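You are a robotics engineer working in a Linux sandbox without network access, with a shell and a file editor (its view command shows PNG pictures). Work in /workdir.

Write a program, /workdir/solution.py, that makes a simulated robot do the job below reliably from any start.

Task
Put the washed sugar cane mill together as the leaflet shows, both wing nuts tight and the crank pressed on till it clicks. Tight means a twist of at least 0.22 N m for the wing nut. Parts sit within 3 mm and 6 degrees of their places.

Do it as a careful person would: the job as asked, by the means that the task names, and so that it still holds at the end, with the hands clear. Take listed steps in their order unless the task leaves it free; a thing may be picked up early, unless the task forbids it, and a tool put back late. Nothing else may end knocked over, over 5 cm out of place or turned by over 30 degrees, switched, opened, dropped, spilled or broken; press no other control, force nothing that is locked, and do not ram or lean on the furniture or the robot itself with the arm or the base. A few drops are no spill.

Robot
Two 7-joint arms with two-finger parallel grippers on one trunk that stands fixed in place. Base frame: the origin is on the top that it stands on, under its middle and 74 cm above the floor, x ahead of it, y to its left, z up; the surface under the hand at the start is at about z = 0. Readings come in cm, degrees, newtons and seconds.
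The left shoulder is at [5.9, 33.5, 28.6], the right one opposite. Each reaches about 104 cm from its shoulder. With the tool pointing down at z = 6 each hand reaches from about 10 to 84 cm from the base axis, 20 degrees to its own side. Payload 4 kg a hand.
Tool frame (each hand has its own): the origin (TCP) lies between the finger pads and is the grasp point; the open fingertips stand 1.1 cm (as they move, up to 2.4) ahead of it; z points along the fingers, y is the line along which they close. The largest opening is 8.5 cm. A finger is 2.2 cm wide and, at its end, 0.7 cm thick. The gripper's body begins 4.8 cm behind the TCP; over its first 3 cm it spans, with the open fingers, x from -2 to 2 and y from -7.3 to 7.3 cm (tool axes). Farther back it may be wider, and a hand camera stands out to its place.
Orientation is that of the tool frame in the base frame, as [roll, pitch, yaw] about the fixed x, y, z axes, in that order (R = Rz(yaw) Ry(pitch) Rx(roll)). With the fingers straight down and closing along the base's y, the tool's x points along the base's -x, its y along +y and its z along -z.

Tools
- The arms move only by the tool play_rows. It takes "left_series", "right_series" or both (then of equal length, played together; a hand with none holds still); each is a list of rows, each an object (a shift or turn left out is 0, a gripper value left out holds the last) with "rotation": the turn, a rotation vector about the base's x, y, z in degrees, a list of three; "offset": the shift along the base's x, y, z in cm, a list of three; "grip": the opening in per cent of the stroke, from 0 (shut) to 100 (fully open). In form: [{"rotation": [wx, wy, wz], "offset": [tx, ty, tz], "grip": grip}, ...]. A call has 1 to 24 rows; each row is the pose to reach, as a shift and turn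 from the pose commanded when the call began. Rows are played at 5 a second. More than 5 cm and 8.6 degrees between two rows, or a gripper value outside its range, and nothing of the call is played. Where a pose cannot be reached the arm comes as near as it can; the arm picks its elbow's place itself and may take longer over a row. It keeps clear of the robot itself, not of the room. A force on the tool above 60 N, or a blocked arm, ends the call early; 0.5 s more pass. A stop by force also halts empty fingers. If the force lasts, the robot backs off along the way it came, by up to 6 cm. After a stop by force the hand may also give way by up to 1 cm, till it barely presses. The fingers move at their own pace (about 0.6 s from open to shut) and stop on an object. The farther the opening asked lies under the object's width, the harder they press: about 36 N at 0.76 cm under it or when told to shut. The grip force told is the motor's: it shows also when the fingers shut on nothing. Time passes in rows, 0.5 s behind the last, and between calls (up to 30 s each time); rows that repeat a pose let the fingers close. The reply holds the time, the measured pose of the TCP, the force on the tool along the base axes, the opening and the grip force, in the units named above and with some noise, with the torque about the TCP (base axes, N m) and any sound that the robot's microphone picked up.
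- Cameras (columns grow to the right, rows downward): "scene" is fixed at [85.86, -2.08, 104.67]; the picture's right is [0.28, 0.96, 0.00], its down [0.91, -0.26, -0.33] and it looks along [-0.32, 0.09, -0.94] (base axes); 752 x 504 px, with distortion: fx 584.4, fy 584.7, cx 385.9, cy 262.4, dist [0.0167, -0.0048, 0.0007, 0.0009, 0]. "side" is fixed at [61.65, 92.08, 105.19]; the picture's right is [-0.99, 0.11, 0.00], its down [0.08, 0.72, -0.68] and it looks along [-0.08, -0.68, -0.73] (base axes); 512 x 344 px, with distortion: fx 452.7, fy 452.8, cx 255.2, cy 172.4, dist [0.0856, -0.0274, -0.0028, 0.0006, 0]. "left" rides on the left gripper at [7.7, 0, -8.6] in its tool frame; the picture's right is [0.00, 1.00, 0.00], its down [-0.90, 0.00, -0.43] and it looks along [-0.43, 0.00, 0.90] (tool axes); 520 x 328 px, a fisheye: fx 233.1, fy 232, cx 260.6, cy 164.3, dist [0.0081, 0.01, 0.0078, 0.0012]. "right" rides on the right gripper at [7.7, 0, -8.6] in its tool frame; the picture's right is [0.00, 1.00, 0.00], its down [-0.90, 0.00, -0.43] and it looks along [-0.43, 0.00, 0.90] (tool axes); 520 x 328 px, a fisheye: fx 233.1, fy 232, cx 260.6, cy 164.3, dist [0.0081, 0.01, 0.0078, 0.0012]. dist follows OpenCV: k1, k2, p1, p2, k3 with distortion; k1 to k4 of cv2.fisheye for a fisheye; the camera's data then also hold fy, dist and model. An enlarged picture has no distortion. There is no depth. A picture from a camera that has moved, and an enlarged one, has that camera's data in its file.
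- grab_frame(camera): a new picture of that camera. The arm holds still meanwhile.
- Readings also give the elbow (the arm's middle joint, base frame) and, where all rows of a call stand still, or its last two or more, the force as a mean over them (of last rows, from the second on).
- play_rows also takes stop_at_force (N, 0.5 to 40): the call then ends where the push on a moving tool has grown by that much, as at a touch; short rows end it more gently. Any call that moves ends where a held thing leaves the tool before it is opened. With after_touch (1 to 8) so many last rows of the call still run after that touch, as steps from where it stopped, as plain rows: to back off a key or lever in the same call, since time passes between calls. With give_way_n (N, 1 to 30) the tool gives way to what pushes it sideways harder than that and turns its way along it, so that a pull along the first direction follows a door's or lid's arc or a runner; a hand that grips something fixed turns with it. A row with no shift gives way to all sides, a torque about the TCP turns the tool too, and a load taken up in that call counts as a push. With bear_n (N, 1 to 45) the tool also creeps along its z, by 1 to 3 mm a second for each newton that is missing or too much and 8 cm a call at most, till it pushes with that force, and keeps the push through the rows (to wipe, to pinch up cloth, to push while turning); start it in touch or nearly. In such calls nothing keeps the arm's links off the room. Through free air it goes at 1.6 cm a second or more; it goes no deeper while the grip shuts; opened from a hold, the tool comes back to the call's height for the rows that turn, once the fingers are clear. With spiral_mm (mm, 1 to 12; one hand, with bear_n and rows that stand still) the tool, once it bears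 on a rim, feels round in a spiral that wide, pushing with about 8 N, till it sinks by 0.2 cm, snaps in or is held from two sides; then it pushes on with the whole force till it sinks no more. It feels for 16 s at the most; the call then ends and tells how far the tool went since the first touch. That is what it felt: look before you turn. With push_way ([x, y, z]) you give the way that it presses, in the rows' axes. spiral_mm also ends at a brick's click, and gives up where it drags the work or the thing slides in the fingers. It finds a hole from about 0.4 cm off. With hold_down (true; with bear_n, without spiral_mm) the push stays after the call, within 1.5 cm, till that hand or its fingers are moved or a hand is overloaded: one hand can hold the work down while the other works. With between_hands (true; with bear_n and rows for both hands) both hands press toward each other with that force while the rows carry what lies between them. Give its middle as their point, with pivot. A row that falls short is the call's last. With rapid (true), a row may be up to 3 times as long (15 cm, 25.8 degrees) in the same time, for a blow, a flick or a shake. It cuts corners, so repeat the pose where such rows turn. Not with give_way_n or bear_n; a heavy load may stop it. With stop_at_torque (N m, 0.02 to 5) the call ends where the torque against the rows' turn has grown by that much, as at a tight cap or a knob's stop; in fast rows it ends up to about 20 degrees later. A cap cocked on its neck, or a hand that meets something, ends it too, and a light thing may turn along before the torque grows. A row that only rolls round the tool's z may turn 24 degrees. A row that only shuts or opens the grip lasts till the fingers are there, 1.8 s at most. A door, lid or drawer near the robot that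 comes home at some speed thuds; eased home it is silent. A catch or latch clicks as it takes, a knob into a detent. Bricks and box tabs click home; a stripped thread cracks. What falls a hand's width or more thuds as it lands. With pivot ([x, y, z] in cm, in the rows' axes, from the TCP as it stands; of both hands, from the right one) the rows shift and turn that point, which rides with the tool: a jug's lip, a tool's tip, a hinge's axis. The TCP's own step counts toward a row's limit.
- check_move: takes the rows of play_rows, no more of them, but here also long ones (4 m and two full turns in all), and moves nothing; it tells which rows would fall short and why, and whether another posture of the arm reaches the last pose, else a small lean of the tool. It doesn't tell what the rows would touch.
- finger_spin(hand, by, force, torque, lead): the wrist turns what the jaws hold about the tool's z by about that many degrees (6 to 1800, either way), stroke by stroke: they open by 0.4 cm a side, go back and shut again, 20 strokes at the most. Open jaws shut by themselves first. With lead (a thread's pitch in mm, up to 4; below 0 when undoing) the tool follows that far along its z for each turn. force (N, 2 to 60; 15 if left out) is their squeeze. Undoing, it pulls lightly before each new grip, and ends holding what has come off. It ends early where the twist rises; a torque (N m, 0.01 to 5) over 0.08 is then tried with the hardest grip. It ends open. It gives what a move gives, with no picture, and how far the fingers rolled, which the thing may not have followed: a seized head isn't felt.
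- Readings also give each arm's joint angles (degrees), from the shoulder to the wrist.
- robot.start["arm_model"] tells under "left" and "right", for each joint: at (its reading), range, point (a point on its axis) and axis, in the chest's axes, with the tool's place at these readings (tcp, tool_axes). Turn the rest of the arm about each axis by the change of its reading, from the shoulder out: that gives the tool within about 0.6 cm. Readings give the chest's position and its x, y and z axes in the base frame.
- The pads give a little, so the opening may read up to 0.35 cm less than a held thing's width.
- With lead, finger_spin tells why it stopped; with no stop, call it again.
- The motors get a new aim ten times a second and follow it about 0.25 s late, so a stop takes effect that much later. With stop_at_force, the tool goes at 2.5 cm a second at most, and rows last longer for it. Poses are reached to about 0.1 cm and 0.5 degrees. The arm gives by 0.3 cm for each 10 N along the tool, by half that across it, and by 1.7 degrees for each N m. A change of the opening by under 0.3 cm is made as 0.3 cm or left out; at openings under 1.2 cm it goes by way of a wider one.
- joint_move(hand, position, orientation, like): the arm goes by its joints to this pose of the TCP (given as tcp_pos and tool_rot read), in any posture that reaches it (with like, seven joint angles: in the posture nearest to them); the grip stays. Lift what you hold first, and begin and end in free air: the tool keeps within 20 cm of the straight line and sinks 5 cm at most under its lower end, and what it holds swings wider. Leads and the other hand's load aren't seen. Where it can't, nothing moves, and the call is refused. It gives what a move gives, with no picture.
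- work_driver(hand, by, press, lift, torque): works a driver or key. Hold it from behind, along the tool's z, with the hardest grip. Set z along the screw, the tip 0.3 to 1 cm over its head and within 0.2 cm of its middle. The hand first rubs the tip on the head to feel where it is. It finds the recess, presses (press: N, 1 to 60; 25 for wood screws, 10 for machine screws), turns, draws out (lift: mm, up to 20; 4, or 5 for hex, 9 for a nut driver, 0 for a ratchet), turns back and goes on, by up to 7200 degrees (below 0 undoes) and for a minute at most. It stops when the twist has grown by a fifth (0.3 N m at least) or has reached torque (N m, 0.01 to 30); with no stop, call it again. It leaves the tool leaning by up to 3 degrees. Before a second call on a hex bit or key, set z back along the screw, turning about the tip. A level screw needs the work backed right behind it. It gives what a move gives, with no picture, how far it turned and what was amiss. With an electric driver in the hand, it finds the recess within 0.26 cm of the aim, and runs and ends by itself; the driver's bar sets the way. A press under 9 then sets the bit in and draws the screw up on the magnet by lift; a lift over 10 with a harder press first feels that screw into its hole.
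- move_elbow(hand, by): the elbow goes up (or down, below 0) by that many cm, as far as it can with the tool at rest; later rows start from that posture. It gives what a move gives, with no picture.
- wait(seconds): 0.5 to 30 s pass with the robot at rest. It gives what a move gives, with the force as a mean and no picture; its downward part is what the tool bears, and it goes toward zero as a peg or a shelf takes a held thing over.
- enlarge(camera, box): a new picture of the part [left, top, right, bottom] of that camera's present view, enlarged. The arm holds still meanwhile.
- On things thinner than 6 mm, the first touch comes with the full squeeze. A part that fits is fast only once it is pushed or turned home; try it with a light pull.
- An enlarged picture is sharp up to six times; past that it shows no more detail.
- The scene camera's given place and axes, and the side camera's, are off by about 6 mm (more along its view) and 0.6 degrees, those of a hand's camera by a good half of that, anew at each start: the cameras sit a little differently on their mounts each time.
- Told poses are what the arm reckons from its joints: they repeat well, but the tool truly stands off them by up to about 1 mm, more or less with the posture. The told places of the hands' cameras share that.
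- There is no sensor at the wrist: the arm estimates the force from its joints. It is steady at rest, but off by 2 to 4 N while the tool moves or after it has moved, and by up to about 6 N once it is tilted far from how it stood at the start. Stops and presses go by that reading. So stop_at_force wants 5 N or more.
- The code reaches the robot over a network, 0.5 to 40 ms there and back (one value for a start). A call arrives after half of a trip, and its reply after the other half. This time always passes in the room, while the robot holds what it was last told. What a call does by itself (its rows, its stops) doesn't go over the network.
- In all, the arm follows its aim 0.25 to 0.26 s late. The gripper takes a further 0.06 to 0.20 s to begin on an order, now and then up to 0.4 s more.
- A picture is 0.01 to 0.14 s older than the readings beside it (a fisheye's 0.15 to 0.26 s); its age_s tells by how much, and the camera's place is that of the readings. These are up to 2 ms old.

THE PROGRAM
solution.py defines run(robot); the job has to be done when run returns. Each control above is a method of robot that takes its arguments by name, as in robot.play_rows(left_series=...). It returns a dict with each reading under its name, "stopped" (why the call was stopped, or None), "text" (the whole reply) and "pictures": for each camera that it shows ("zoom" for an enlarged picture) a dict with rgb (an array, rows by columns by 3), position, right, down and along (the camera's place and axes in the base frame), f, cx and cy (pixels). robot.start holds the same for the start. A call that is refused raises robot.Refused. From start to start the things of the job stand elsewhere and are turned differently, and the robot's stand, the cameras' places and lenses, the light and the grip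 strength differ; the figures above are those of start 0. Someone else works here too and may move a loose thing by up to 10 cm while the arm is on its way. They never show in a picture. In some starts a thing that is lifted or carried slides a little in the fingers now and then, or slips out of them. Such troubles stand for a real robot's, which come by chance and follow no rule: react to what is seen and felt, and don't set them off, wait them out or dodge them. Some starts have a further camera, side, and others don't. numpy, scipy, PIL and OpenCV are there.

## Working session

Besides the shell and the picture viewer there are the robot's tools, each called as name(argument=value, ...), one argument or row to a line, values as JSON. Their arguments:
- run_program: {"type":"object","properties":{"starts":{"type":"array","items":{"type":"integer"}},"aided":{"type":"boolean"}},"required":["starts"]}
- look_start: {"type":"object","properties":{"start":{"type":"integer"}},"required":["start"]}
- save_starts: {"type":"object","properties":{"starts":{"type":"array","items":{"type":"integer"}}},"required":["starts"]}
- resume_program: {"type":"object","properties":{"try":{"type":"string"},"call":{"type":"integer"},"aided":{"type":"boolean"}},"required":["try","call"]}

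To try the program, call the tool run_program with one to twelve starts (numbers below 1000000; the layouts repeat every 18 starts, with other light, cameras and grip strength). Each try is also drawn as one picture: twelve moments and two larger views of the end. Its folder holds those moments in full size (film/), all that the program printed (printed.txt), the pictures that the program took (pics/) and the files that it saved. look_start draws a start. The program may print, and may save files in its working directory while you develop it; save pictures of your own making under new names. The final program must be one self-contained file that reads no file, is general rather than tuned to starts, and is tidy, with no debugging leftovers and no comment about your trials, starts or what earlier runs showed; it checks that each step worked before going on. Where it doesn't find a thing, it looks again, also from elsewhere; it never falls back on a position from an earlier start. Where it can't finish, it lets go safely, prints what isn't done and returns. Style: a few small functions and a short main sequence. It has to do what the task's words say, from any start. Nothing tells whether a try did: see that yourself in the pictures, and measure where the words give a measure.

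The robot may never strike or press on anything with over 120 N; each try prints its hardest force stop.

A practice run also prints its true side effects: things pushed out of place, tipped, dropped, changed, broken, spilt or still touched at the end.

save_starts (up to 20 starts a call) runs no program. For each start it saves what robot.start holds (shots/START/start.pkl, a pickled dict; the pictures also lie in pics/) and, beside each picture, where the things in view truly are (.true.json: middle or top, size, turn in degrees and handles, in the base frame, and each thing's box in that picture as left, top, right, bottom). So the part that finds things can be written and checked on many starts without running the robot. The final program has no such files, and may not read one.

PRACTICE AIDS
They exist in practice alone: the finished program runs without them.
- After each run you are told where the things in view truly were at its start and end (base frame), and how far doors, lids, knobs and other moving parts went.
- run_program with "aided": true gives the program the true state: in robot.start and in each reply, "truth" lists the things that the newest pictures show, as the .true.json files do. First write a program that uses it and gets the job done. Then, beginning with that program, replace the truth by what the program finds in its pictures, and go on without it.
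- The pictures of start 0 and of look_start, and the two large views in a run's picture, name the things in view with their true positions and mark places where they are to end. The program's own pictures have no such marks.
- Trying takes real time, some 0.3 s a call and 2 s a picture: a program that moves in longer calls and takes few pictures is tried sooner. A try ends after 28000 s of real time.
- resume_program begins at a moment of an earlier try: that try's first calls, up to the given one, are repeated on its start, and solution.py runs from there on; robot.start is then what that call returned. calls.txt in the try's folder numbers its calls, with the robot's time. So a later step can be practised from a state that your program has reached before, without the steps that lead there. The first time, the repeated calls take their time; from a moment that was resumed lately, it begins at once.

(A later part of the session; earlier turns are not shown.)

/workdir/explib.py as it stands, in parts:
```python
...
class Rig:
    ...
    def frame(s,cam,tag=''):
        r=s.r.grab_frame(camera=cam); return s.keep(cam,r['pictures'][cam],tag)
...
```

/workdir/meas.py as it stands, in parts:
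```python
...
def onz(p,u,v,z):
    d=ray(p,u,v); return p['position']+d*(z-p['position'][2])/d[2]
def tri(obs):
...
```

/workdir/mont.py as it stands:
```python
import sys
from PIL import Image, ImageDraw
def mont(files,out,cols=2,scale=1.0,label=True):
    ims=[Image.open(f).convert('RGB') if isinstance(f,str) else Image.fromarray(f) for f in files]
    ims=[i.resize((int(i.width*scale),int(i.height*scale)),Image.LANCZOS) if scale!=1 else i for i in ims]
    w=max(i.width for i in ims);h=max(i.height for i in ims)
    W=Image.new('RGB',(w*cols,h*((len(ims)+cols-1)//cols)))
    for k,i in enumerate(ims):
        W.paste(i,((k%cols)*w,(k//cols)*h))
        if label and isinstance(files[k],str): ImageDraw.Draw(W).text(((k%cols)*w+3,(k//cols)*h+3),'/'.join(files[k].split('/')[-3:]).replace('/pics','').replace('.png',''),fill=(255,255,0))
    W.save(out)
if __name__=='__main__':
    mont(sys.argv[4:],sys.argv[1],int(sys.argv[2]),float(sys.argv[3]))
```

```bash
cd /workdir; cat > src/a_geometry.py <<'E'
import itertools

import cv2
import numpy as np
from scipy.spatial import ConvexHull
from scipy.spatial.transform import Rotation

# ---------------------------------------------------------------- poses (4 x 4, cm, degrees)

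X, Y, Z = np.eye(3)


def unit(v):
    v = np.asarray(v, float)
    return v / np.linalg.norm(v, axis=-1, keepdims=True)


def shift(x=0.0, y=0.0, z=0.0):
    pose = np.eye(4)
    pose[:3, 3] = x, y, z
    return pose


def turn(rotvec):
    pose = np.eye(4)
    pose[:3, :3] = Rotation.from_rotvec(np.asarray(rotvec, float), degrees=True).as_matrix()
    return pose


def nudge(six):
    """The pose of a shift and a rotation vector."""
    return shift(*six[:3]) @ turn(six[3:])


def axes(origin, y, z):
    """The pose at origin with the given z axis and with its y axis nearest to y."""
    z = unit(z)
    x = unit(np.cross(y, z))
    pose = shift(*origin)
    pose[:3, :3] = np.c_[x, np.cross(z, x), z]
    return pose


def inv(pose):
    return np.linalg.inv(pose)


def apply(pose, points):
    return np.asarray(points, float) @ pose[:3, :3].T + pose[:3, 3]


def rotvec_of(pose):
    return Rotation.from_matrix(pose[:3, :3]).as_rotvec(degrees=True)


def gap(a, b):
    """Distance and angle between two poses."""
    step = inv(a) @ b
    return np.linalg.norm(step[:3, 3]), np.linalg.norm(rotvec_of(step))


def yaw_of(vector):
    return np.degrees(np.arctan2(vector[1], vector[0]))


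# ---------------------------------------------------------------- shapes made of convex solids

def box(xs, ys, zs, bevel=0.0):
    corners = np.array(list(itertools.product(sorted(xs), sorted(ys), sorted(zs))), float)
    if not bevel:
        return corners
    outward = np.sign(corners - corners.mean(0))
    arcs = unit([v for v in itertools.product((0, 1), repeat=3) if 0 < sum(v) < 3])
    return ((corners - outward * bevel)[:, None] + bevel * outward[:, None] * arcs).reshape(-1, 3)


def prism(outline, axis, span):
    """The outline, given in the two other axes, drawn out along one axis."""
    return np.vstack([np.insert(np.array(outline, float), axis, end, axis=1) for end in span])


def lathe(profile, axis=2, centre=(0.0, 0.0), sides=24):
    """A round body from (place along the axis, radius) pairs."""
    angle = np.arange(sides) * 2 * np.pi / sides
    ring = np.c_[np.cos(angle), np.sin(angle)] * 2 / (1 + np.cos(np.pi / sides))
    return np.vstack([np.insert(ring * radius + centre, axis, at, axis=1) for at, radius in profile])


class Shape:
    """A union of convex solids, with points strewn along its edges.

    Of a smooth solid only the outline counts as an edge. Marks are lines drawn on the
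    surface, as (points, normal).
    """

    def __init__(self, sharp=(), smooth=(), marks=(), spacing=0.2):
        self.solids = [np.asarray(s, float) for s in (*sharp, *smooth)]
        self.planes, rows = [], []
        for index, corners in enumerate(self.solids):
            hull = ConvexHull(corners)
            self.planes.append(np.unique(hull.equations.round(6), axis=0))
            for face, side in np.argwhere(hull.neighbors > np.arange(len(hull.neighbors))[:, None]):
                n1, n2 = hull.equations[[face, hull.neighbors[face, side]], :3]
                if n1 @ n2 < 0.9999:
                    a, b = corners[np.delete(hull.simplices[face], side)]
                    rows += self._strew(a, b, n1, n2, index < len(sharp) and n1 @ n2 < 0.6, spacing)
        rows = np.array(rows)
        self.all_planes = np.vstack(self.planes)
        self.first_plane = np.cumsum([0] + [len(p) for p in self.planes[:-1]])
        point, n1, n2 = rows[:, :3], rows[:, 6:9], rows[:, 9:12]
        rows = rows[(self.distance(point + 0.02 * n1 - 0.004 * n2) > 0)
                    & (self.distance(point + 0.02 * n2 - 0.004 * n1) > 0)]
        drawn = [row for line, normal in marks for a, b in zip(line, line[1:])
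                 for row in self._strew(np.array(a, float), np.array(b, float), normal, normal, True, spacing)]
        self.edges = np.vstack([rows, *drawn])
        self.corners = np.vstack(self.solids)
        self.corners = self.corners[ConvexHull(self.corners).vertices]
        self.centre = (self.corners.min(0) + self.corners.max(0)) / 2
        self.radius = np.linalg.norm(self.corners - self.centre, axis=1).max()

    @staticmethod
    def _strew(a, b, n1, n2, crease, spacing):
        length = np.linalg.norm(b - a)
        count = max(1, round(length / spacing))
        return [np.r_[a + (b - a) * (k + 0.5) / count, (b - a) / length, n1, n2, crease, length / count / spacing]
                for k in range(count)]

    def distance(self, points):
        """A lower bound of each point's distance from the shape; below 0 inside."""
        heights = points @ self.all_planes[:, :3].T + self.all_planes[:, 3]
        return np.maximum.reduceat(heights, self.first_plane, axis=1).min(1)

    def hides(self, eye, points, margin=-0.01):
        """Which of the points lie in or behind the shape, grown by margin, as seen from eye."""
        height = self.all_planes[:, :3] @ eye + self.all_planes[:, 3] - margin
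        slope = (points - eye) @ self.all_planes[:, :3].T
        crossing = -height / np.where(np.abs(slope) < 1e-9, 1e-9, slope)
        enter = np.maximum.reduceat(np.where(slope <= -1e-9, crossing, 0), self.first_plane, axis=1)
        leave = np.minimum.reduceat(np.where(slope > -1e-9, crossing, 1), self.first_plane, axis=1)
        return (enter < leave).any(1)

    def seen_edges(self, eye, most=None):
        """The edge points in view from eye, their directions and their shares of the length."""
        sight = eye - self.edges[:, :3]
        front1 = np.einsum('ij,ij->i', sight, self.edges[:, 6:9]) > 0
        front2 = np.einsum('ij,ij->i', sight, self.edges[:, 9:12]) > 0
        rows = self.edges[(front1 != front2) | (front1 & (self.edges[:, 12] > 0))]
        if most and len(rows) > most:
            rows = rows[np.linspace(0, len(rows) - 1, most).astype(int)]
        rows = rows[~self.hides(eye, rows[:, :3])]
        return rows[:, :3], rows[:, 3:6], rows[:, 13]
E
cat > src/c_vision.py <<'E'
# ---------------------------------------------------------------- fitting shapes to pictures


class Picture:
    """An undistorted picture. Its pose is the told one; mount corrects that."""

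    def __init__(self, data, mount):
        self.rgb = data['rgb']
        self.told = shift(*data['position'])
        self.told[:3, :3] = Rotation.from_matrix(np.c_[data['right'], data['down'], data['along']]).as_matrix()
        self.mount = mount
        self.f, self.middle = data['f'], np.array([data['cx'], data['cy']])
        self.size = np.array(self.rgb.shape[1::-1])
        self.screens = []
        colour = cv2.GaussianBlur(self.rgb.astype(np.float32), (0, 0), 0.8)
        total = colour.sum(2)
        self.bright = total / 3
        red, green, blue = cv2.split(colour / (total[..., None] + 40))
        self.layers = cv2.merge([np.sqrt(self.bright + 4) * 0.1, (blue - green) * 1.5, (red - green) * 1.5])

    @property
    def pose(self):
        return self.told @ self.mount

    def project(self, points, pose=None):
        local = apply(inv(self.pose if pose is None else pose), points)
        return local[..., :2] / np.maximum(local[..., 2:], 0.1) * self.f + self.middle

    def on_level(self, pixels, height):
        """Where the rays of these pixels meet the level plane at that height."""
        flat = (np.asarray(pixels, float) - self.middle) / self.f
        rays = np.insert(flat, 2, 1.0, axis=-1) @ self.pose[:3, :3].T
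        return self.pose[:3, 3] + rays * (height - self.pose[2, 3]) / np.minimum(rays[..., 2:], -1e-3)

    def holds(self, pixels, border=3):
        return ((pixels >= border) & (pixels < self.size - 1 - border)).all(-1)

    def edges(self, shape, pose, screens=(), most=None):
        """Edge points of a placed shape that this picture shows: points, pixels, normals, weights."""
        eye = self.pose[:3, 3]
        points, directions, weights = shape.seen_edges(apply(inv(pose), eye), most)
        world = apply(pose, points)
        pixels = self.project(world)
        keep = self.holds(pixels)
        for other, place, margin in (*self.screens, *screens):
            if keep.any():
                keep[keep] = ~other.hides(apply(inv(place), eye), apply(inv(place), world[keep]), margin)
        along = self.project(apply(pose, points + 0.01 * directions)) - pixels
        length = np.linalg.norm(along, axis=1) + 1e-9
        weights = weights * np.minimum(1, length * np.linalg.norm(world - eye, axis=1) / (0.01 * self.f))
        normals = along[:, ::-1] * [1, -1] / length[:, None]
        return points[keep], pixels[keep], normals[keep], weights[keep]

    def slopes(self, pixels, normals, reach):
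        """The colour slope across each edge point, at whole steps from -reach to reach."""
        steps = np.arange(-reach - 1, reach + 2)
        line = pixels[:, None] + steps[:, None] * normals[:, None]
        aside = normals[:, None, ::-1] * [1, -1]
        profile = sum(cv2.remap(self.layers, (line + k * aside).astype(np.float32), None, cv2.INTER_LINEAR,
                                borderMode=cv2.BORDER_REPLICATE) for k in (-1.5, 0, 1.5)) / 3
        return np.linalg.norm(profile[:, 2:] - profile[:, :-2], axis=2)

    def match(self, pixels, normals, reach):
        """How far along its normal each edge point finds an edge, and how clear that edge is."""
        slope = self.slopes(pixels, normals, reach + 1)
        before, here, after = slope[:, :-2], slope[:, 1:-1], slope[:, 2:]
        steps = np.arange(-reach, reach + 1)
        merit = np.where((here >= before) & (here > after), here, 0) * np.exp(-0.7 * (steps / reach) ** 2)
        row, best = np.arange(len(pixels)), merit.argmax(1)
        a, b, c = before[row, best], here[row, best], after[row, best]
        offset = steps[best] + np.clip(0.5 * (a - c) / np.minimum(a - 2 * b + c, -1e-9), -0.5, 0.5)
        return offset, np.clip((b - 0.02) / 0.06, 0, 1) * (merit[row, best] > 0)


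def fit(scene, spread, reaches):
    """Finds the numbers that lay shapes on the edges in pictures.

    scene(numbers) lists (picture, camera pose, shape, shape pose); spread holds the expected size
    of each number. Returns the numbers and the share of the edges that the pictures confirm.
    """
    spread = np.asarray(spread, float)
    numbers, share = np.zeros(len(spread)), 0.0
    for reach in reaches:
        found = []
        for picture, camera, shape, pose in scene(numbers):
            points, pixels, normals, weights = picture.edges(shape, picture.pose @ inv(camera) @ pose, most=1500)
            offset, clear = picture.match(pixels, normals, reach) if len(points) else (weights, weights)
            found.append((points, normals, (pixels * normals).sum(1) + offset, weights, clear))
        weights, clear = (np.concatenate([f[k] for f in found]) for k in (3, 4))
        if (weights * clear).sum() < 5:
            return numbers, 0.0

        def misses(trial):
            return np.concatenate([(picture.project(apply(pose, points), camera) * normals).sum(1) - goal
                                   for (picture, camera, _, pose), (points, normals, goal, _, _)
                                   in zip(scene(trial), found)])

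        miss = misses(numbers)
        slopes = np.array([misses(numbers + step) - miss for step in np.diag(spread * 0.01)]).T * 100
        scaled = numbers / spread
        for width in (1.0, 0.6, 0.4, 0.3, 0.3):
            left = miss + slopes @ (scaled - numbers / spread)
            width = max(0.7, width * reach)
            trust = weights * clear / (1 + (left / width) ** 2) ** 2 / (width + 1) ** 2
            normal = slopes.T @ (slopes * trust[:, None]) + np.eye(len(spread))
            scaled = scaled - np.linalg.solve(normal, slopes.T @ (trust * left) + scaled)
        numbers = scaled * spread
        share = (weights * clear * (np.abs(left) < 1.5)).sum() / weights.sum()
    return numbers, share
E
cat > devlib.py <<'E'
import glob,pickle,json
exec(''.join(open(f).read()+'\n' for f in sorted(glob.glob('/workdir/src/[a-c]_*.py'))))
from mont import mont
def overlay(pic,items,scale=1,camera=None,crop=False):
    im=cv2.resize(pic.rgb,None,fx=scale,fy=scale,interpolation=cv2.INTER_CUBIC); allp=[]
    for shape,pose in items:
        if camera is not None: pose=pic.pose@inv(camera)@pose
        pts,px,n,w=pic.edges(shape,pose)
        allp.append(px)
        for p in px:
            u,v=((p+0.5)*scale-0.5).round().astype(int); im[v:v+1+(scale>1),u:u+1+(scale>1)]=(255,0,0)
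    if crop and sum(map(len,allp)):
        a=np.vstack(allp)*scale; lo=np.maximum(a.min(0)-15,0).astype(int); hi=(a.max(0)+15).astype(int); im=im[lo[1]:hi[1],lo[0]:hi[0]]
    return im
def shape_fit(make,params,free,sight,spread,reaches,x0=None):
    """make(params)->Shape. sight(numbers)->[(pic,camera,pose)]. refines params named in free"""
    params=dict(params); x=np.zeros(len(spread)) if x0 is None else x0.copy(); spread=np.array(spread,float)
    for reach in reaches:
        S=make(params); found=[]
        # sensitivity of edge points to params: move with nearest edge of perturbed solids
        P=S.edges[:,:3]; sens=[]
        V=np.vstack(S.solids); off=np.cumsum([0]+[len(s) for s in S.solids])
        # barycentric attachment: find vertex pair for each edge point
        att=np.zeros((len(P),3))
        for i,(p,d) in enumerate(zip(P,S.edges[:,3:6])):
            r=V-p; t=r@d; on=np.linalg.norm(r-t[:,None]*d,axis=1)<1e-6
            lo=np.where(on&(t<0))[0]; hi=np.where(on&(t>0))[0]
            if len(lo)==0 or len(hi)==0: att[i]=-1,-1,0; continue
            a=lo[t[lo].argmax()]; b=hi[t[hi].argmin()]; att[i]=a,b,-t[a]/(t[b]-t[a])
        a,b,t=att[:,0].astype(int),att[:,1].astype(int),att[:,2:]
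        for k in free:
            dV=(np.vstack(make({**params,k:params[k]+1e-3},raw=True))-V)/1e-3
            sens.append((dV[a]*(1-t)+dV[b]*t)*(a>=0)[:,None])
        from scipy.spatial import cKDTree
        tree=cKDTree(P)
        for pic,cam,pose in sight(x):
            pts,px,n,w=pic.edges(S,pic.pose@inv(cam)@pose); o,c=pic.match(px,n,reach)
            found.append((pts,n,(px*n).sum(1)+o,w*c,np.array([s[tree.query(pts)[1]] for s in sens]).reshape(len(free),len(pts),3)))
        W=np.concatenate([f[3] for f in found])
        def res(y):
            return np.concatenate([(pic.project(apply(pose,f[0]+np.tensordot(y[len(x):],f[4],1)),cam)*f[1]).sum(1)-f[2] for (pic,cam,pose),f in zip(sight(y[:len(x)]),found)])
        y=np.r_[x,np.zeros(len(free))]; sp=np.r_[spread,np.full(len(free),0.1)]; r=res(y)
        J=np.array([res(y+s)-r for s in np.diag(sp*0.01)]).T*100; z=y/sp
        for wd in (1,.6,.4,.3,.3):
            left=r+J@(z-y/sp); wd=max(.7,wd*reach); tr=W/(1+(left/wd)**2)**2/(wd+1)**2
            H=J.T@(J*tr[:,None])+np.eye(len(sp)); z=z-np.linalg.solve(H,J.T@(tr*left)+z)
        y=z*sp; x=y[:len(x)]
        for k,d in zip(free,y[len(x):]): params[k]+=d
    sd=np.sqrt(np.diag(np.linalg.inv(H)))*sp
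    print('inlier',round((W*(abs(left)<1)).sum()/W.sum(),2),'median',np.median(abs(left[W>.3])).round(2),{k:(round(float(params[k]),3),round(float(s),3)) for k,s in zip(free,sd[len(x):])})
    return params,x
E
cat > fitframe.py <<'E'
from devlib import *
L=pickle.load(open('runs/004_start4/log.pkl','rb'))
P=dict(bx=7.5,by=9.25,bz=1.0,bb=0.15,xi=4.4,xo=6.2,uy=3.5,uw=3.0,uz=12.8,ub=0.1,sw=0.9,gw=1.37,gx=0.36,sz=5.2,kz=3.8,fw=4.7,fx=6.6,sx=5.3,sy=2.0,sr=0.3,st=15.2,ry=8.3,rw=0.3,rl=3.0,rz=1.5,qx=4.75,qy=-6.1,ql=1.2)
def make(p,raw=False):
    p=type('P',(),p); sharp=[];smooth=[box((-p.bx,p.bx),(-p.by,p.by),(0,p.bz),p.bb)]
    for s in (-1,1):
        xs=(s*p.xi,s*p.xo); xm=s*(p.xi+p.xo)/2
        for t in (-1,1):
            smooth.append(box(xs,(p.uy+t*(p.gw-0.0),p.uy+t*p.uw),(p.bz,p.uz),p.ub))
            for e in (-1,1):
                sharp.append(box((xm+e*p.gx,xm+e*(p.xo-p.xi)/2),(p.uy+t*p.sw,p.uy+t*(p.gw+0.15)),(p.bz,p.uz)))
            smooth.append(prism([(p.uy+t*p.sw,p.sz),(p.uy+t*p.sw*0.87,p.sz-p.sw*.5),(p.uy+t*p.sw,p.bz)],0,xs))
            smooth.append(prism([(p.uy+t*p.sw*0.87,p.sz-p.sw*.5),(p.uy+t*p.sw*0.5,p.sz-p.sw*.87),(p.uy+t*p.sw*0.5,p.bz),(p.uy+t*p.sw,p.bz)],0,xs))
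            smooth.append(prism([(p.uy,p.sz-p.sw),(p.uy+t*p.sw*0.5,p.sz-p.sw*.87),(p.uy+t*p.sw*0.5,p.bz),(p.uy,p.bz)],0,xs))
        smooth.append(np.vstack([box(xs,(p.uy-p.uw,p.uy+p.uw),(p.bz,p.kz)),box((s*p.xi,s*p.fx),(p.uy-p.fw,p.uy+p.fw),(p.bz-.1,p.bz))]))
        smooth.append(lathe([(p.uz,p.sr),(p.st-0.1,p.sr),(p.st,p.sr-0.1)],2,(s*p.sx,p.uy-s*p.sy)))
        smooth.append(box((-p.rl,p.rl),(s*p.ry-p.rw,s*p.ry+p.rw),(p.bz-.1,p.rz),0.08))
        smooth.append(box((s*p.qx-p.rw,s*p.qx+p.rw),(p.qy-p.ql,p.qy+p.ql),(p.bz-.1,p.rz),0.08))
    return sharp+smooth if raw else Shape(sharp,smooth,spacing=0.25)
pics=[Picture(p,np.eye(4)) for p in L]
idx=[1,3,5,7,8,9,10,11,13,15,16,17,18]
F0=shift(52.2,-6.7,0)@turn(Z*102)
def sight(x):
    out=[]
    for k,i in enumerate(idx):
        m=nudge(x[6:12]) if L[i]['cam']=='right' else nudge(x[12:18])
        out.append((pics[i],shift(*x[18+3*k:21+3*k])@pics[i].told@m,F0@nudge(x[:6])))
    return out
spread=[.2,.2,.05,.1,.1,1]+[.3,.3,.3,.4,.4,.4]*2+[.03]*(3*len(idx))
if __name__=='__main__':
    P,x=shape_fit(make,P,[],sight,spread,[20,14,10,6])
    print(x[:18].round(2))
    P,x=shape_fit(make,P,[k for k in P if k not in('bb','ub','bx','by','st')],sight,spread,[8,6,5,4,3,3,2],x)
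    print(x[:18].round(2)); print(x[18:].reshape(-1,3).round(2))
    S=make(P); pickle.dump((P,x),open('/tmp/frame.pkl','wb'))
    mont([overlay(p,[(S,pose)],1,cam) for p,cam,pose in sight(x)][1:13],'/tmp/a.png',4)
E
time python3 fitframe.py
```

```text
inlier 0.35 median 1.71 {}
[-0.01  0.12  0.22 -0.38  0.02  0.92 -0.15  0.08  0.47  0.48 -0.14 -0.24
 -0.05  0.34  0.01  0.18  0.4  -0.49]
inlier 0.82 median 0.38 {'bz': (1.108, 0.023), 'xi': (4.332, 0.006), 'xo': (6.097, 0.006), 'uy': (3.771, 0.008), 'uw': (2.782, 0.004), 'uz': (12.788, 0.019), 'sw': (0.84, 0.002), 'gw': (1.211, 0.014), 'gx': (0.33, 0.004), 'sz': (4.847, 0.033), 'kz': (4.056, 0.046), 'fw': (4.76, 0.041), 'fx': (6.62, 0.079), 'sx': (5.207, 0.01), 'sy': (1.908, 0.006), 'sr': (0.297, 0.004), 'ry': (8.239, 0.018), 'rw': (0.151, 0.019), 'rl': (3.005, 0.063), 'rz': (1.193, 0.041), 'qx': (4.731, 0.02), 'qy': (-6.04, 0.043), 'ql': (1.273, 0.042)}
[-0.07 -0.05  0.21  0.03  0.06  0.52 -0.19  0.01  1.06  0.32 -0.08 -0.07
 -0.04  0.17  0.2  -0.1   0.15 -0.03]
[[-0.03 -0.   -0.04]
 [-0.    0.   -0.03]
 [ 0.   -0.02  0.02]
 [-0.01 -0.01 -0.  ]
 [-0.01  0.03 -0.  ]
 [-0.01 -0.   -0.  ]
 [ 0.02  0.02  0.01]
 [-0.01 -0.    0.02]
 [ 0.01  0.02 -0.03]
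 [ 0.05  0.03 -0.01]
 [ 0.01 -0.07 -0.  ]
 [ 0.   -0.02 -0.01]
 [-0.04  0.02  0.  ]]
real	0m11.614s
user	0m16.889s
sys	0m0.943s
```

View /tmp/a.png

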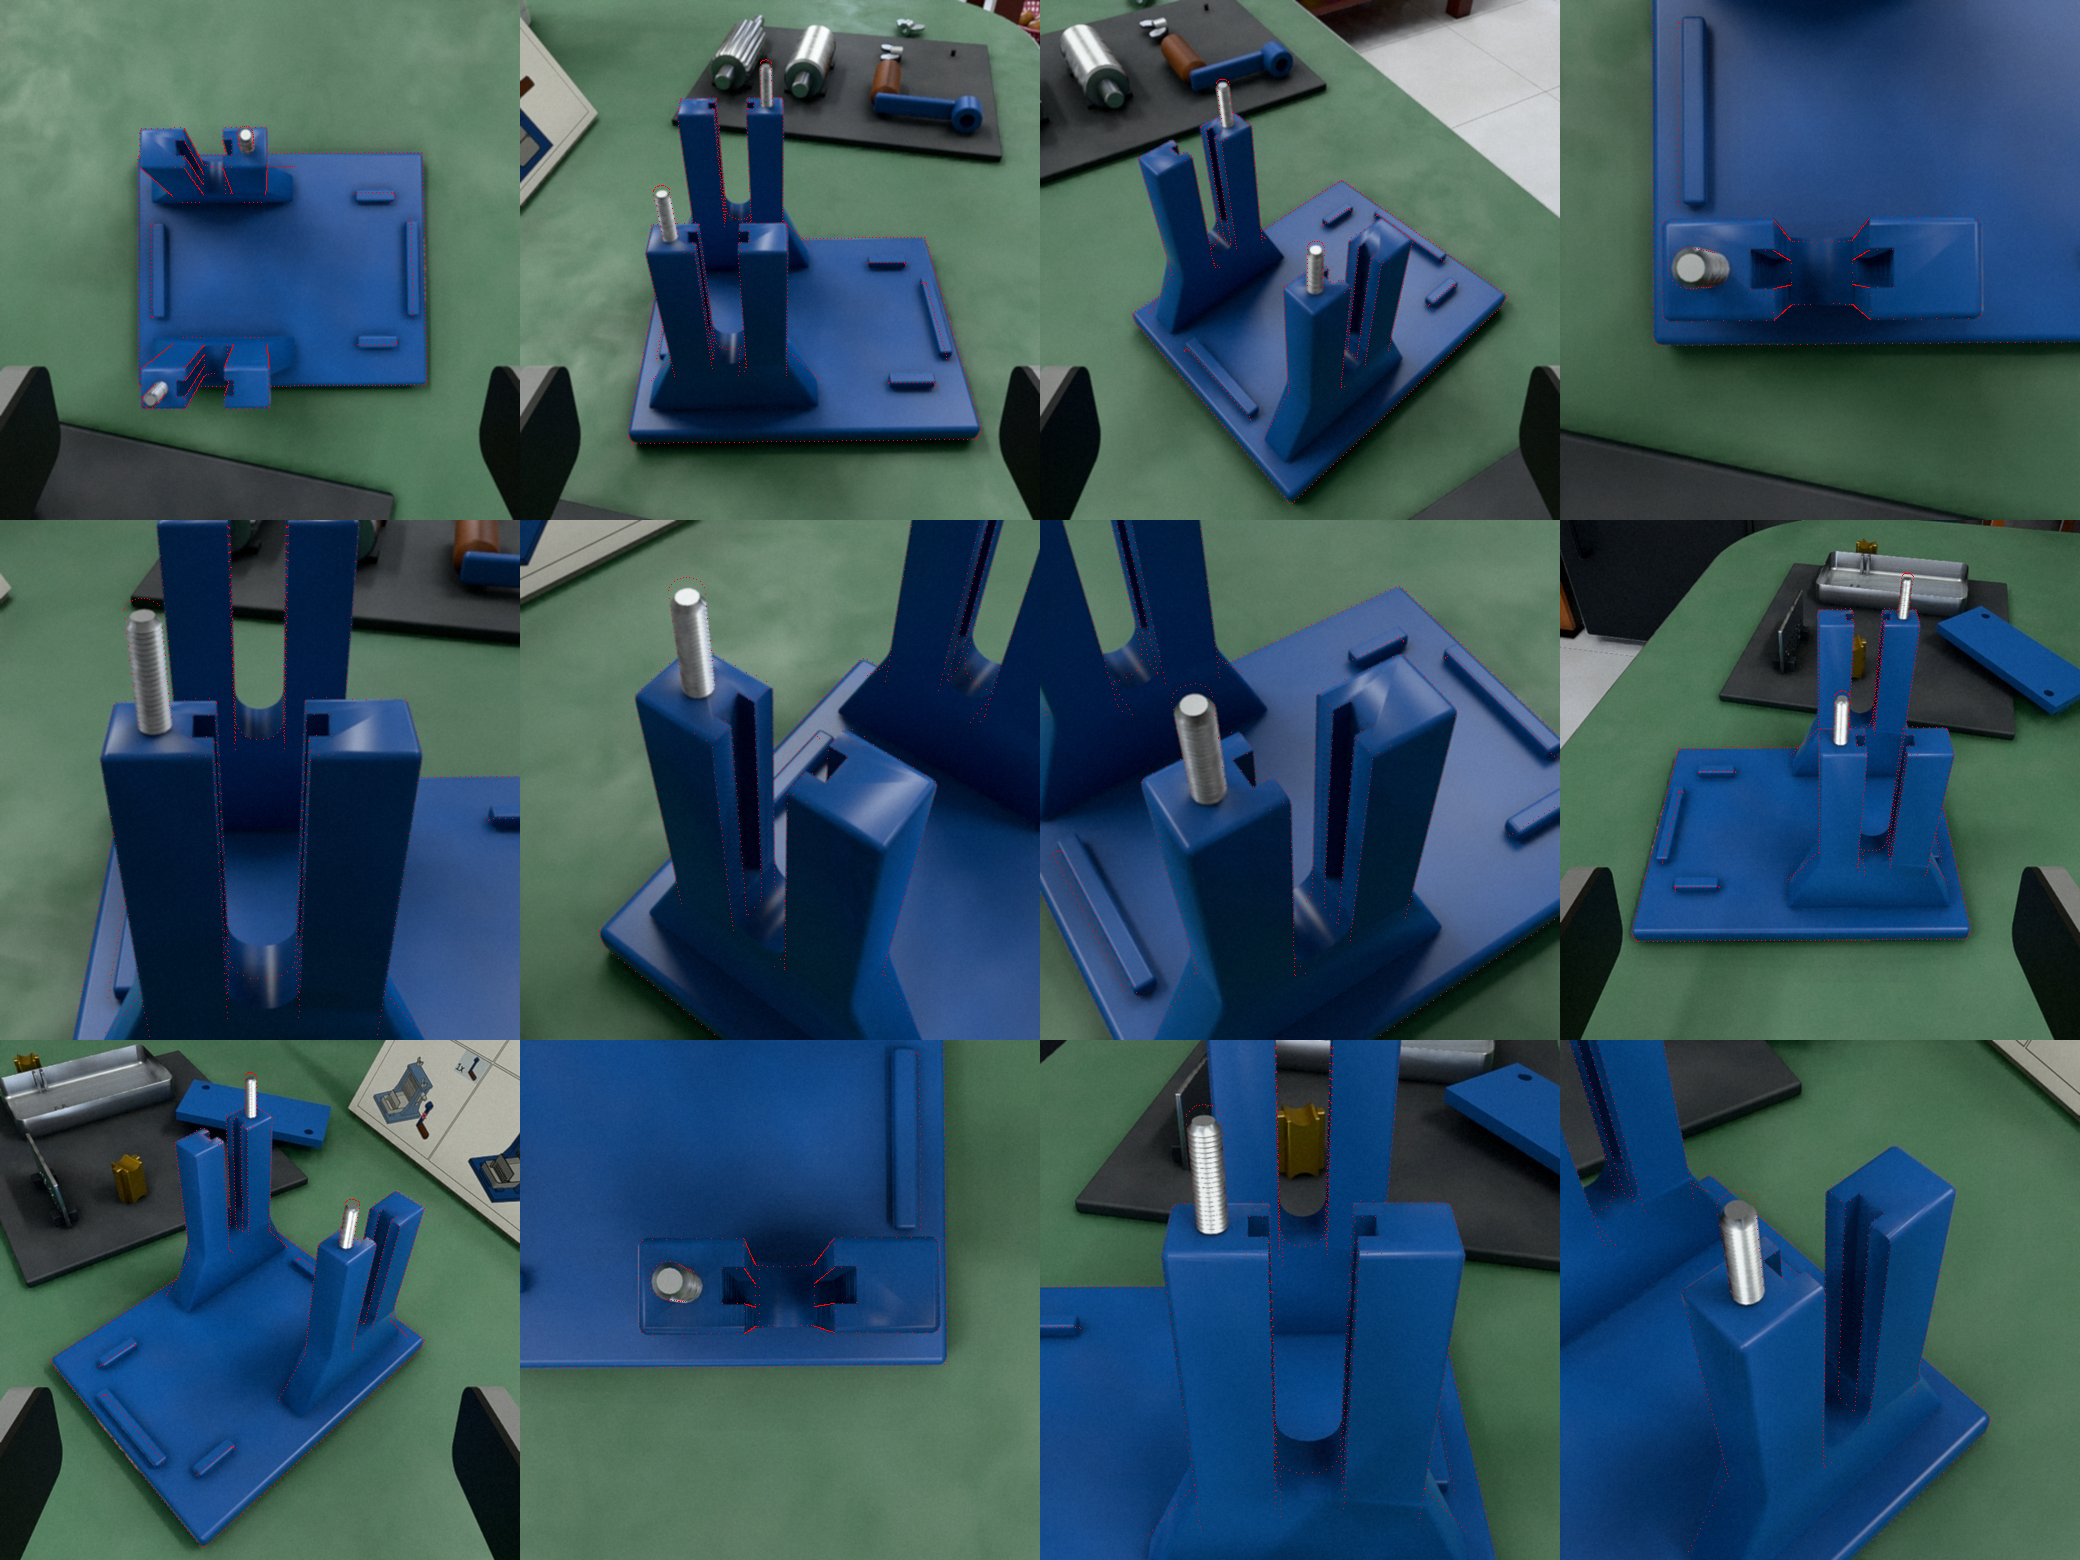

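```bash
cd /workdir; cat > /tmp/f2.py <<'E'
import sys; sys.path.insert(0,'/workdir')
from fitframe import *
P,x=pickle.load(open('/tmp/frame.pkl','rb'))
P.update(uz=13.0,sz=5.9,bz=1.2,kz=4.3,rw=0.3,rz=1.7); x[2]=0
f0=[p.f for p in pics]
def sight2(x):
    for i in idx: pics[i].f=f0[i]*(1+x[-1 if L[i]['cam']=='left' else -2])
    return sight(x[:-2])
for fs in (1e-6,0.01):
    P2,x2=shape_fit(make,P,[k for k in P if k not in('bb','ub','bx','by','st')],sight2,spread+[fs,fs],[6,5,4,3,3,2,2,2],np.r_[x,0,0])
    print(x2[:18].round(2),x2[-2:]); print(x2[18:-2].reshape(-1,3).std(0).round(3))
    if fs<1e-3: pickle.dump((P2,x2[:-2]),open('/tmp/frame2.pkl','wb'))
S=make(P2)
mont([overlay(p,[(S,pose)],2,cam)[100:900,100:900] for p,cam,pose in [sight2(x2)[k] for k in (3,5,9,11)]],'/tmp/a.png',2)
E
python3 /tmp/f2.py
```

```text
inlier 0.84 median 0.36 {'bz': (1.09, 0.024), 'xi': (4.329, 0.005), 'xo': (6.098, 0.006), 'uy': (3.768, 0.008), 'uw': (2.781, 0.004), 'uz': (12.771, 0.02), 'sw': (0.841, 0.002), 'gw': (1.21, 0.014), 'gx': (0.33, 0.004), 'sz': (6.165, 0.023), 'kz': (4.724, 0.071), 'fw': (4.644, 0.027), 'fx': (6.454, 0.082), 'sx': (5.207, 0.009), 'sy': (1.907, 0.006), 'sr': (0.297, 0.004), 'ry': (8.346, 0.012), 'rw': (0.256, 0.011), 'rl': (2.928, 0.033), 'rz': (1.835, 0.037), 'qx': (4.666, 0.016), 'qy': (-5.979, 0.024), 'ql': (1.23, 0.023)}
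[-0.07 -0.05  0.22  0.02  0.06  0.52 -0.19  0.01  1.06  0.32 -0.08 -0.07
 -0.03  0.17  0.21 -0.1   0.15 -0.03] [ 8.84000268e-10 -3.21447679e-10]
[0.022 0.025 0.016]
inlier 0.84 median 0.37 {'bz': (1.078, 0.023), 'xi': (4.33, 0.005), 'xo': (6.101, 0.006), 'uy': (3.764, 0.008), 'uw': (2.787, 0.004), 'uz': (12.769, 0.019), 'sw': (0.842, 0.002), 'gw': (1.217, 0.015), 'gx': (0.331, 0.004), 'sz': (6.159, 0.022), 'kz': (4.719, 0.071), 'fw': (4.646, 0.027), 'fx': (6.46, 0.084), 'sx': (5.215, 0.01), 'sy': (1.911, 0.006), 'sr': (0.299, 0.004), 'ry': (8.343, 0.012), 'rw': (0.254, 0.012), 'rl': (2.928, 0.033), 'rz': (1.828, 0.037), 'qx': (4.661, 0.016), 'qy': (-5.98, 0.024), 'ql': (1.227, 0.024)}
[-0.08 -0.05  0.22  0.02  0.07  0.52 -0.19  0.01  0.9   0.32 -0.08 -0.07
 -0.04  0.17  0.25 -0.1   0.15 -0.04] [ 0.00602496 -0.00180411]
[0.022 0.026 0.014]
```

View /tmp/a.png

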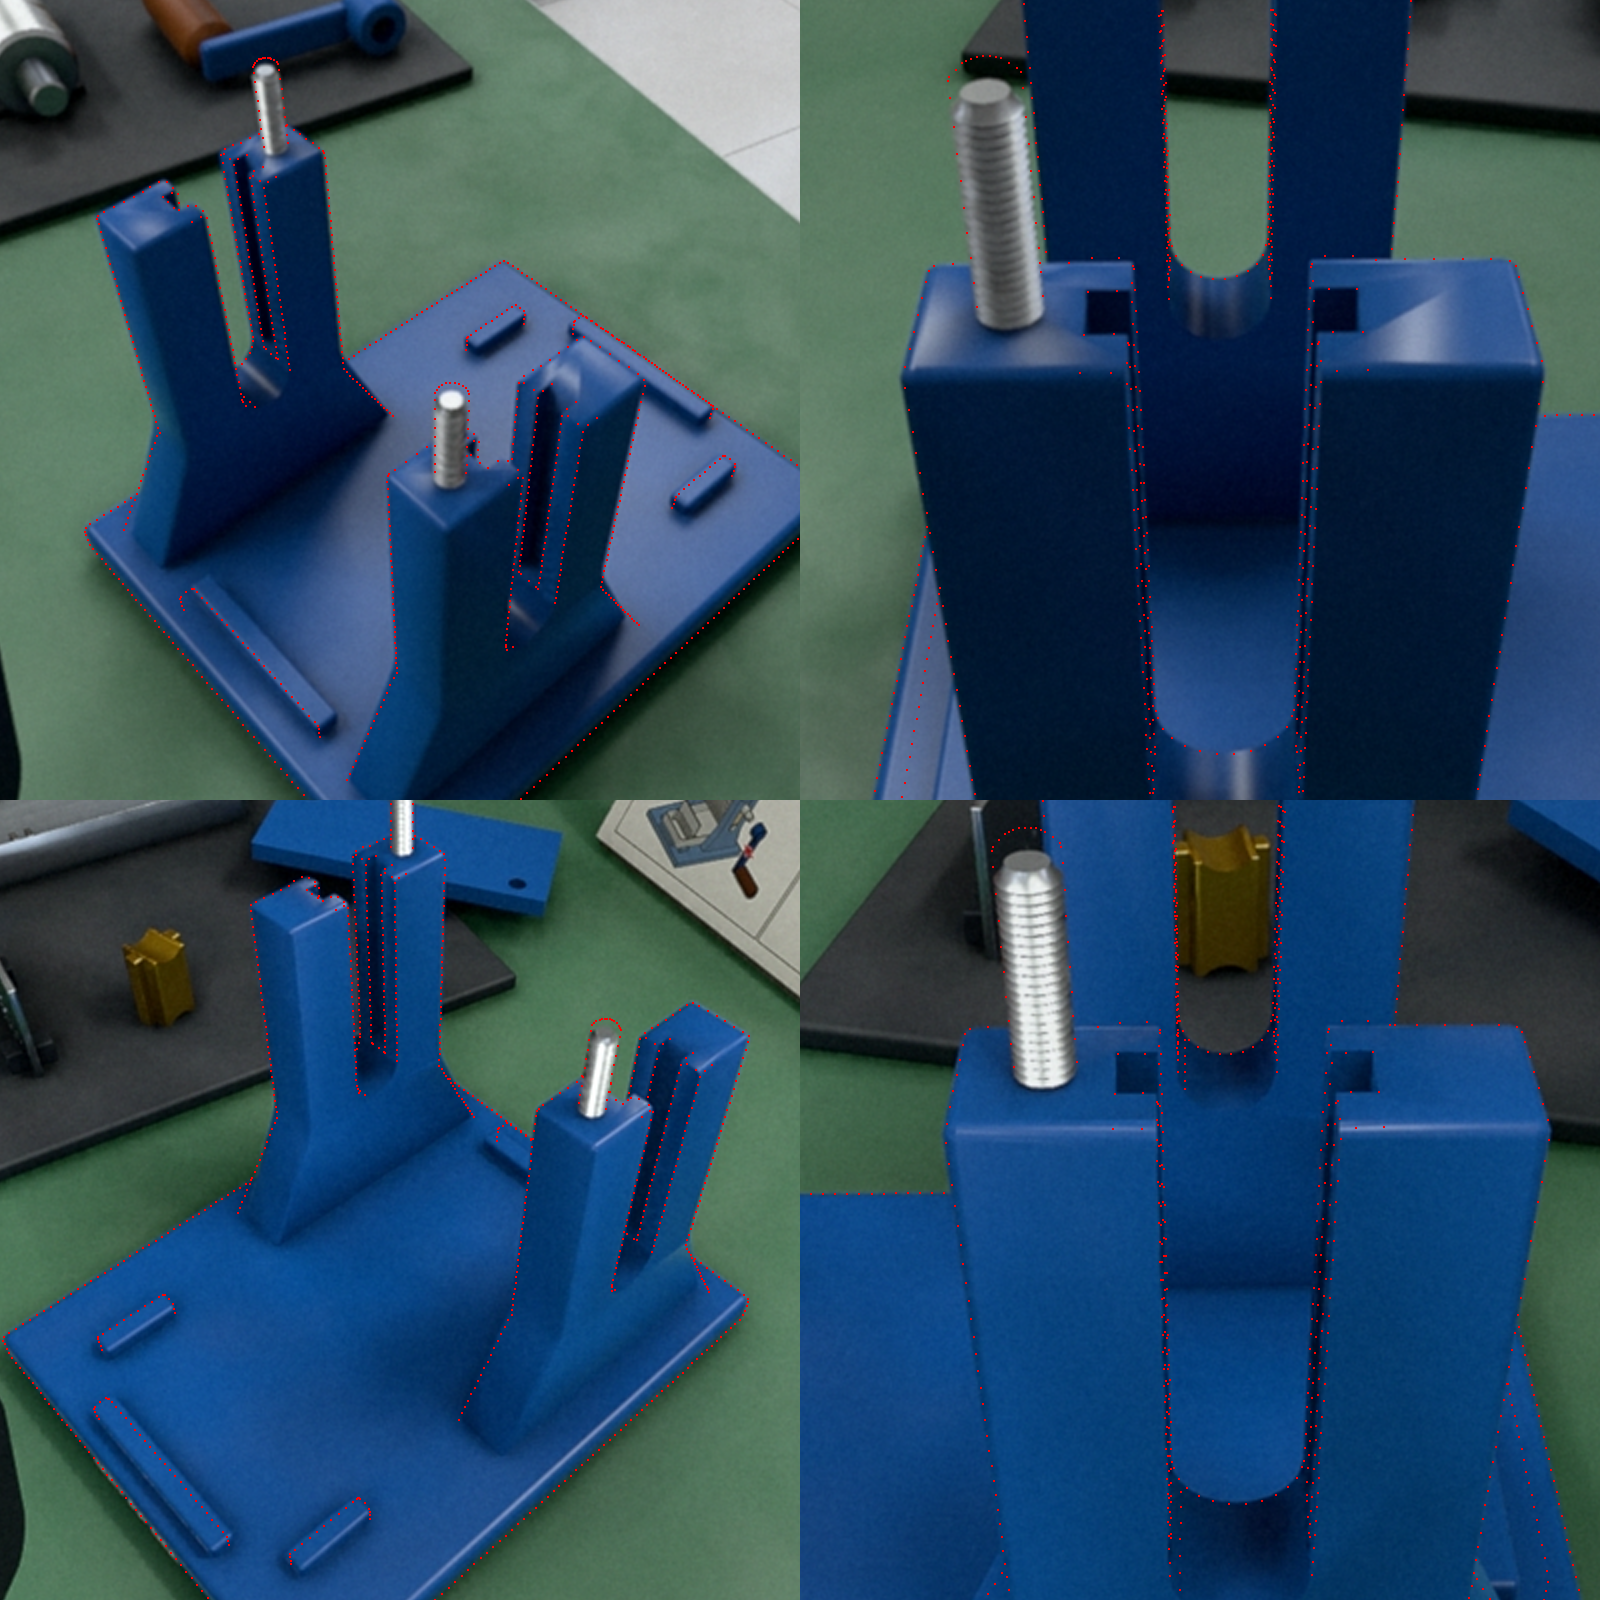

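```bash
cd /workdir; sed -i 's/(0,p.bz),p.bb)/(p.b0,p.bz),p.bb)/; s/^P=dict(bx/P=dict(b0=0.0,bx/' fitframe.py; cat > /tmp/f2.py <<'E'
import sys; sys.path.insert(0,'/workdir')
from fitframe import *
P,x=pickle.load(open('/tmp/frame2.pkl','rb'))
P['b0']=0.1;P['bb']=0.2
for k in ('bz','uz','sz','kz','rz'): P[k]+=0.22
x[2]=0; spread[2]=0.001
P2,x2=shape_fit(make,P,[k for k in P if k not in()],sight,spread,[5,4,3,3,2,2,2],x)
print(x2[:18].round(2)); print(x2[18:].reshape(-1,3).std(0).round(3))
pickle.dump((P2,x2),open('/workdir/frame_fit.pkl','wb'))
E
python3 /tmp/f2.py
cat > fitparts.py <<'E'
from devlib import *
L=pickle.load(open('runs/005_start4/log.pkl','rb'))
x=pickle.load(open('frame_fit.pkl','rb'))[1]
MT={'right':nudge(x[6:12]),'left':nudge(x[12:18])}
pics=[Picture(p,MT[p['cam']]) for p in L]
def loc(pose,i,u,v,z): return apply(inv(pose),pics[i].on_level([u,v],z)).round(2)
E
python3 - <<'E'
from fitparts import *
print([(i,p['tag']) for i,p in enumerate(L)])
I=np.eye(4)
def m(i,x,y,z,pose=I,off=0): return loc(pose,i,x%520,y%520,z)
PAN=shift(50.5,-40.3,0.8)@turn(Z*90)
print('pan',[m(0,*a,3.0,PAN) for a in [(157,260),(383,260),(270,56),(270,469)]],[m(3,*a,3.0,PAN) for a in [(52,842),(89,857),(52,881),(89,896),(462,845),(497,898),(47,700),(90,648)]])
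SV=shift(58,-27,0.8)@turn(Z*90)
print('sieve',[m(5,*a,5.0,SV) for a in [(1094,772),(1539,787)]],'holder',[m(5,*a,1.8,SV) for a in [(1163,741),(1209,768),(1166,795),(1210,828)]])
PL=shift(38.8,-28.2,0)@turn(Z*137)
print('plate',[m(10,*a,2.7,PL) for a in [(586,1741),(975,1744),(976,1904),(586,1910),(629,1768),(617,1768),(936,1879)]])
LR=shift(47.5,25.5,0)@turn(Z*89)
print('lower',[m(12,*a,2.8,LR) for a in [(230,42),(279,42),(192,112),(316,112),(190,390),(321,390),(229,463),(282,463)]])
DR=shift(40,26.9,0)@turn(Z*90)
print('drive',[m(13,*a,2.8,DR) for a in [(751,22),(798,22),(718,88),(834,88),(717,333),(834,333),(755,440),(798,440),(757,486),(794,486)]],[m(14,*a,2.8,DR) for a in [(1240,183),(1243,321),(1250,197),(1250,308),(1385,196),(1401,210),(1401,296)]])
CR=shift(59.1,22.3,0)@turn(Z*180)
print('crank',[m(16,*a,2.1,CR) for a in [(612,628),(612,700),(699,630),(699,702),(935,670),(935,692),(861,715),(949,715),(861,900),(949,900),(905,920)]],[m(18,*a,2.1,CR) for a in [(116,1130),(358,1133),(116,1322),(358,1322),(127,1333),(50,1138),(50,1224)]])
NU=shift(56.9,41.3,0)@turn(Z*154)
print('nut',[m(21,*a,0.8,NU) for a in [(184,1694),(322,1694),(186,1808),(319,1808)]],[m(21,*a,0.98,NU) for a in [(184,1724),(151,1734),(88,1828),(87,1845),(93,1886),(103,1898),(120,1902),(160,1892),(172,1882),(204,1810),(419,1828),(415,1884),(387,1903)]])
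E
```

```text
inlier 0.86 median 0.33 {'bx': (7.573, 0.016), 'by': (9.325, 0.018), 'bz': (1.307, 0.037), 'bb': (0.232, 0.041), 'xi': (4.344, 0.009), 'xo': (6.134, 0.012), 'uy': (3.786, 0.009), 'uw': (2.809, 0.008), 'uz': (13.062, 0.025), 'ub': (0.142, 0.013), 'sw': (0.846, 0.003), 'gw': (1.21, 0.016), 'gx': (0.332, 0.004), 'sz': (6.402, 0.027), 'kz': (5.337, 0.049), 'fw': (4.623, 0.022), 'fx': (6.039, 0.039), 'sx': (5.236, 0.013), 'sy': (1.917, 0.006), 'sr': (0.299, 0.004), 'st': (15.268, 0.03), 'ry': (8.388, 0.018), 'rw': (0.242, 0.012), 'rl': (2.932, 0.036), 'rz': (2.066, 0.04), 'qx': (4.679, 0.018), 'qy': (-5.996, 0.026), 'ql': (1.222, 0.024), 'b0': (0.304, 0.042)}
[-0.08 -0.06  0.    0.    0.1   0.51 -0.2  -0.02  0.91  0.26 -0.07 -0.07
 -0.02  0.15  0.07 -0.13  0.15  0.01]
[0.026 0.017 0.012]
[(0, 'pan'), (1, 'pan'), (2, 'pan'), (3, 'panslot'), (4, 'panslot'), (5, 'sieve'), (6, 'sieve'), (7, 'block'), (8, 'block'), (9, 'block'), (10, 'plate'), (11, 'plate'), (12, 'lower'), (13, 'drive'), (14, 'tip'), (15, 'tip'), (16, 'crank'), (17, 'crank'), (18, 'hub'), (19, 'nutA'), (20, 'nutA'), (21, 'nutB'), (22, 'nutB')]
pan [array([ 4.04, -0.06,  2.2 ]), array([-4.24, -0.04,  2.2 ]), array([-0.13, -7.58,  2.2 ]), array([-0.07,  7.55,  2.2 ])] [array([ 3.94, -3.98,  2.2 ]), array([ 3.27, -3.71,  2.2 ]), array([ 3.94, -3.28,  2.2 ]), array([ 3.26, -3.01,  2.2 ]), array([-3.49, -3.94,  2.2 ]), array([-4.12, -2.99,  2.2 ]), array([ 4.05, -6.56,  2.2 ]), array([ 3.28, -7.51,  2.2 ])]
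sieve [array([ 3.69, -0.16,  4.2 ]), array([-3.83,  0.09,  4.2 ])] holder [array([ 3.09, -0.94,  1.  ]), array([ 2.12, -0.37,  1.  ]), array([3.02, 0.2 , 1.  ]), array([2.09, 0.89, 1.  ])]
plate [array([-6.97,  2.85,  2.7 ]), array([6.39, 2.77, 2.7 ]), array([ 6.4 , -2.69,  2.7 ]), array([-6.91, -2.95,  2.7 ]), array([-5.48,  1.92,  2.7 ]), array([-5.89,  1.92,  2.7 ]), array([ 5.05, -1.85,  2.7 ])]
lower [array([-6.46, -0.88,  2.8 ]), array([-6.48,  0.62,  2.8 ]), array([-4.3 , -2.01,  2.8 ]), array([-4.35,  1.78,  2.8 ]), array([ 4.16, -1.93,  2.8 ]), array([4.11, 2.04, 2.8 ]), array([ 6.35, -0.72,  2.8 ]), array([6.33, 0.89, 2.8 ])]
drive [array([-7.87, -0.81,  2.8 ]), array([-7.87,  0.78,  2.8 ]), array([-5.63, -1.93,  2.8 ]), array([-5.62,  1.99,  2.8 ]), array([ 2.63, -1.97,  2.8 ]), array([2.65, 1.95, 2.8 ]), array([ 6.21, -0.71,  2.8 ]), array([6.22, 0.73, 2.8 ]), array([ 7.74, -0.65,  2.8 ]), array([7.75, 0.59, 2.8 ])] [array([5.98, 0.79, 2.8 ]), array([ 6.  , -0.71,  2.8 ]), array([6.09, 0.63, 2.8 ]), array([ 6.08, -0.57,  2.8 ]), array([7.55, 0.64, 2.8 ]), array([7.73, 0.48, 2.8 ]), array([ 7.72, -0.45,  2.8 ])]
crank [array([-5.05,  4.48,  2.1 ]), array([-5.04,  2.28,  2.1 ]), array([-2.39,  4.41,  2.1 ]), array([-2.39,  2.21,  2.1 ]), array([4.81, 3.16, 2.1 ]), array([4.8 , 2.49, 2.1 ]), array([2.54, 1.8 , 2.1 ]), array([5.22, 1.79, 2.1 ]), array([ 2.51, -3.82,  2.1 ]), array([ 5.18, -3.83,  2.1 ]), array([ 3.84, -4.43,  2.1 ])] [array([-2.27,  2.15,  2.1 ]), array([-4.91,  2.19,  2.1 ]), array([-2.27,  4.25,  2.1 ]), array([-4.91,  4.25,  2.1 ]), array([-2.39,  4.37,  2.1 ]), array([-1.55,  2.24,  2.1 ]), array([-1.55,  3.18,  2.1 ])]
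nut [array([-0.79,  1.17,  0.8 ]), array([0.71, 1.17, 0.8 ]), array([-0.77, -0.07,  0.8 ]), array([ 0.68, -0.07,  0.8 ])] [array([-0.78,  0.83,  0.98]), array([-1.14,  0.72,  0.98]), array([-1.82, -0.29,  0.98]), array([-1.83, -0.47,  0.98]), array([-1.76, -0.91,  0.98]), array([-1.65, -1.04,  0.98]), array([-1.47, -1.08,  0.98]), array([-1.04, -0.98,  0.98]), array([-0.91, -0.87,  0.98]), array([-0.57, -0.09,  0.98]), array([ 1.75, -0.29,  0.98]), array([ 1.7 , -0.89,  0.98]), array([ 1.4 , -1.1 ,  0.98])]
```

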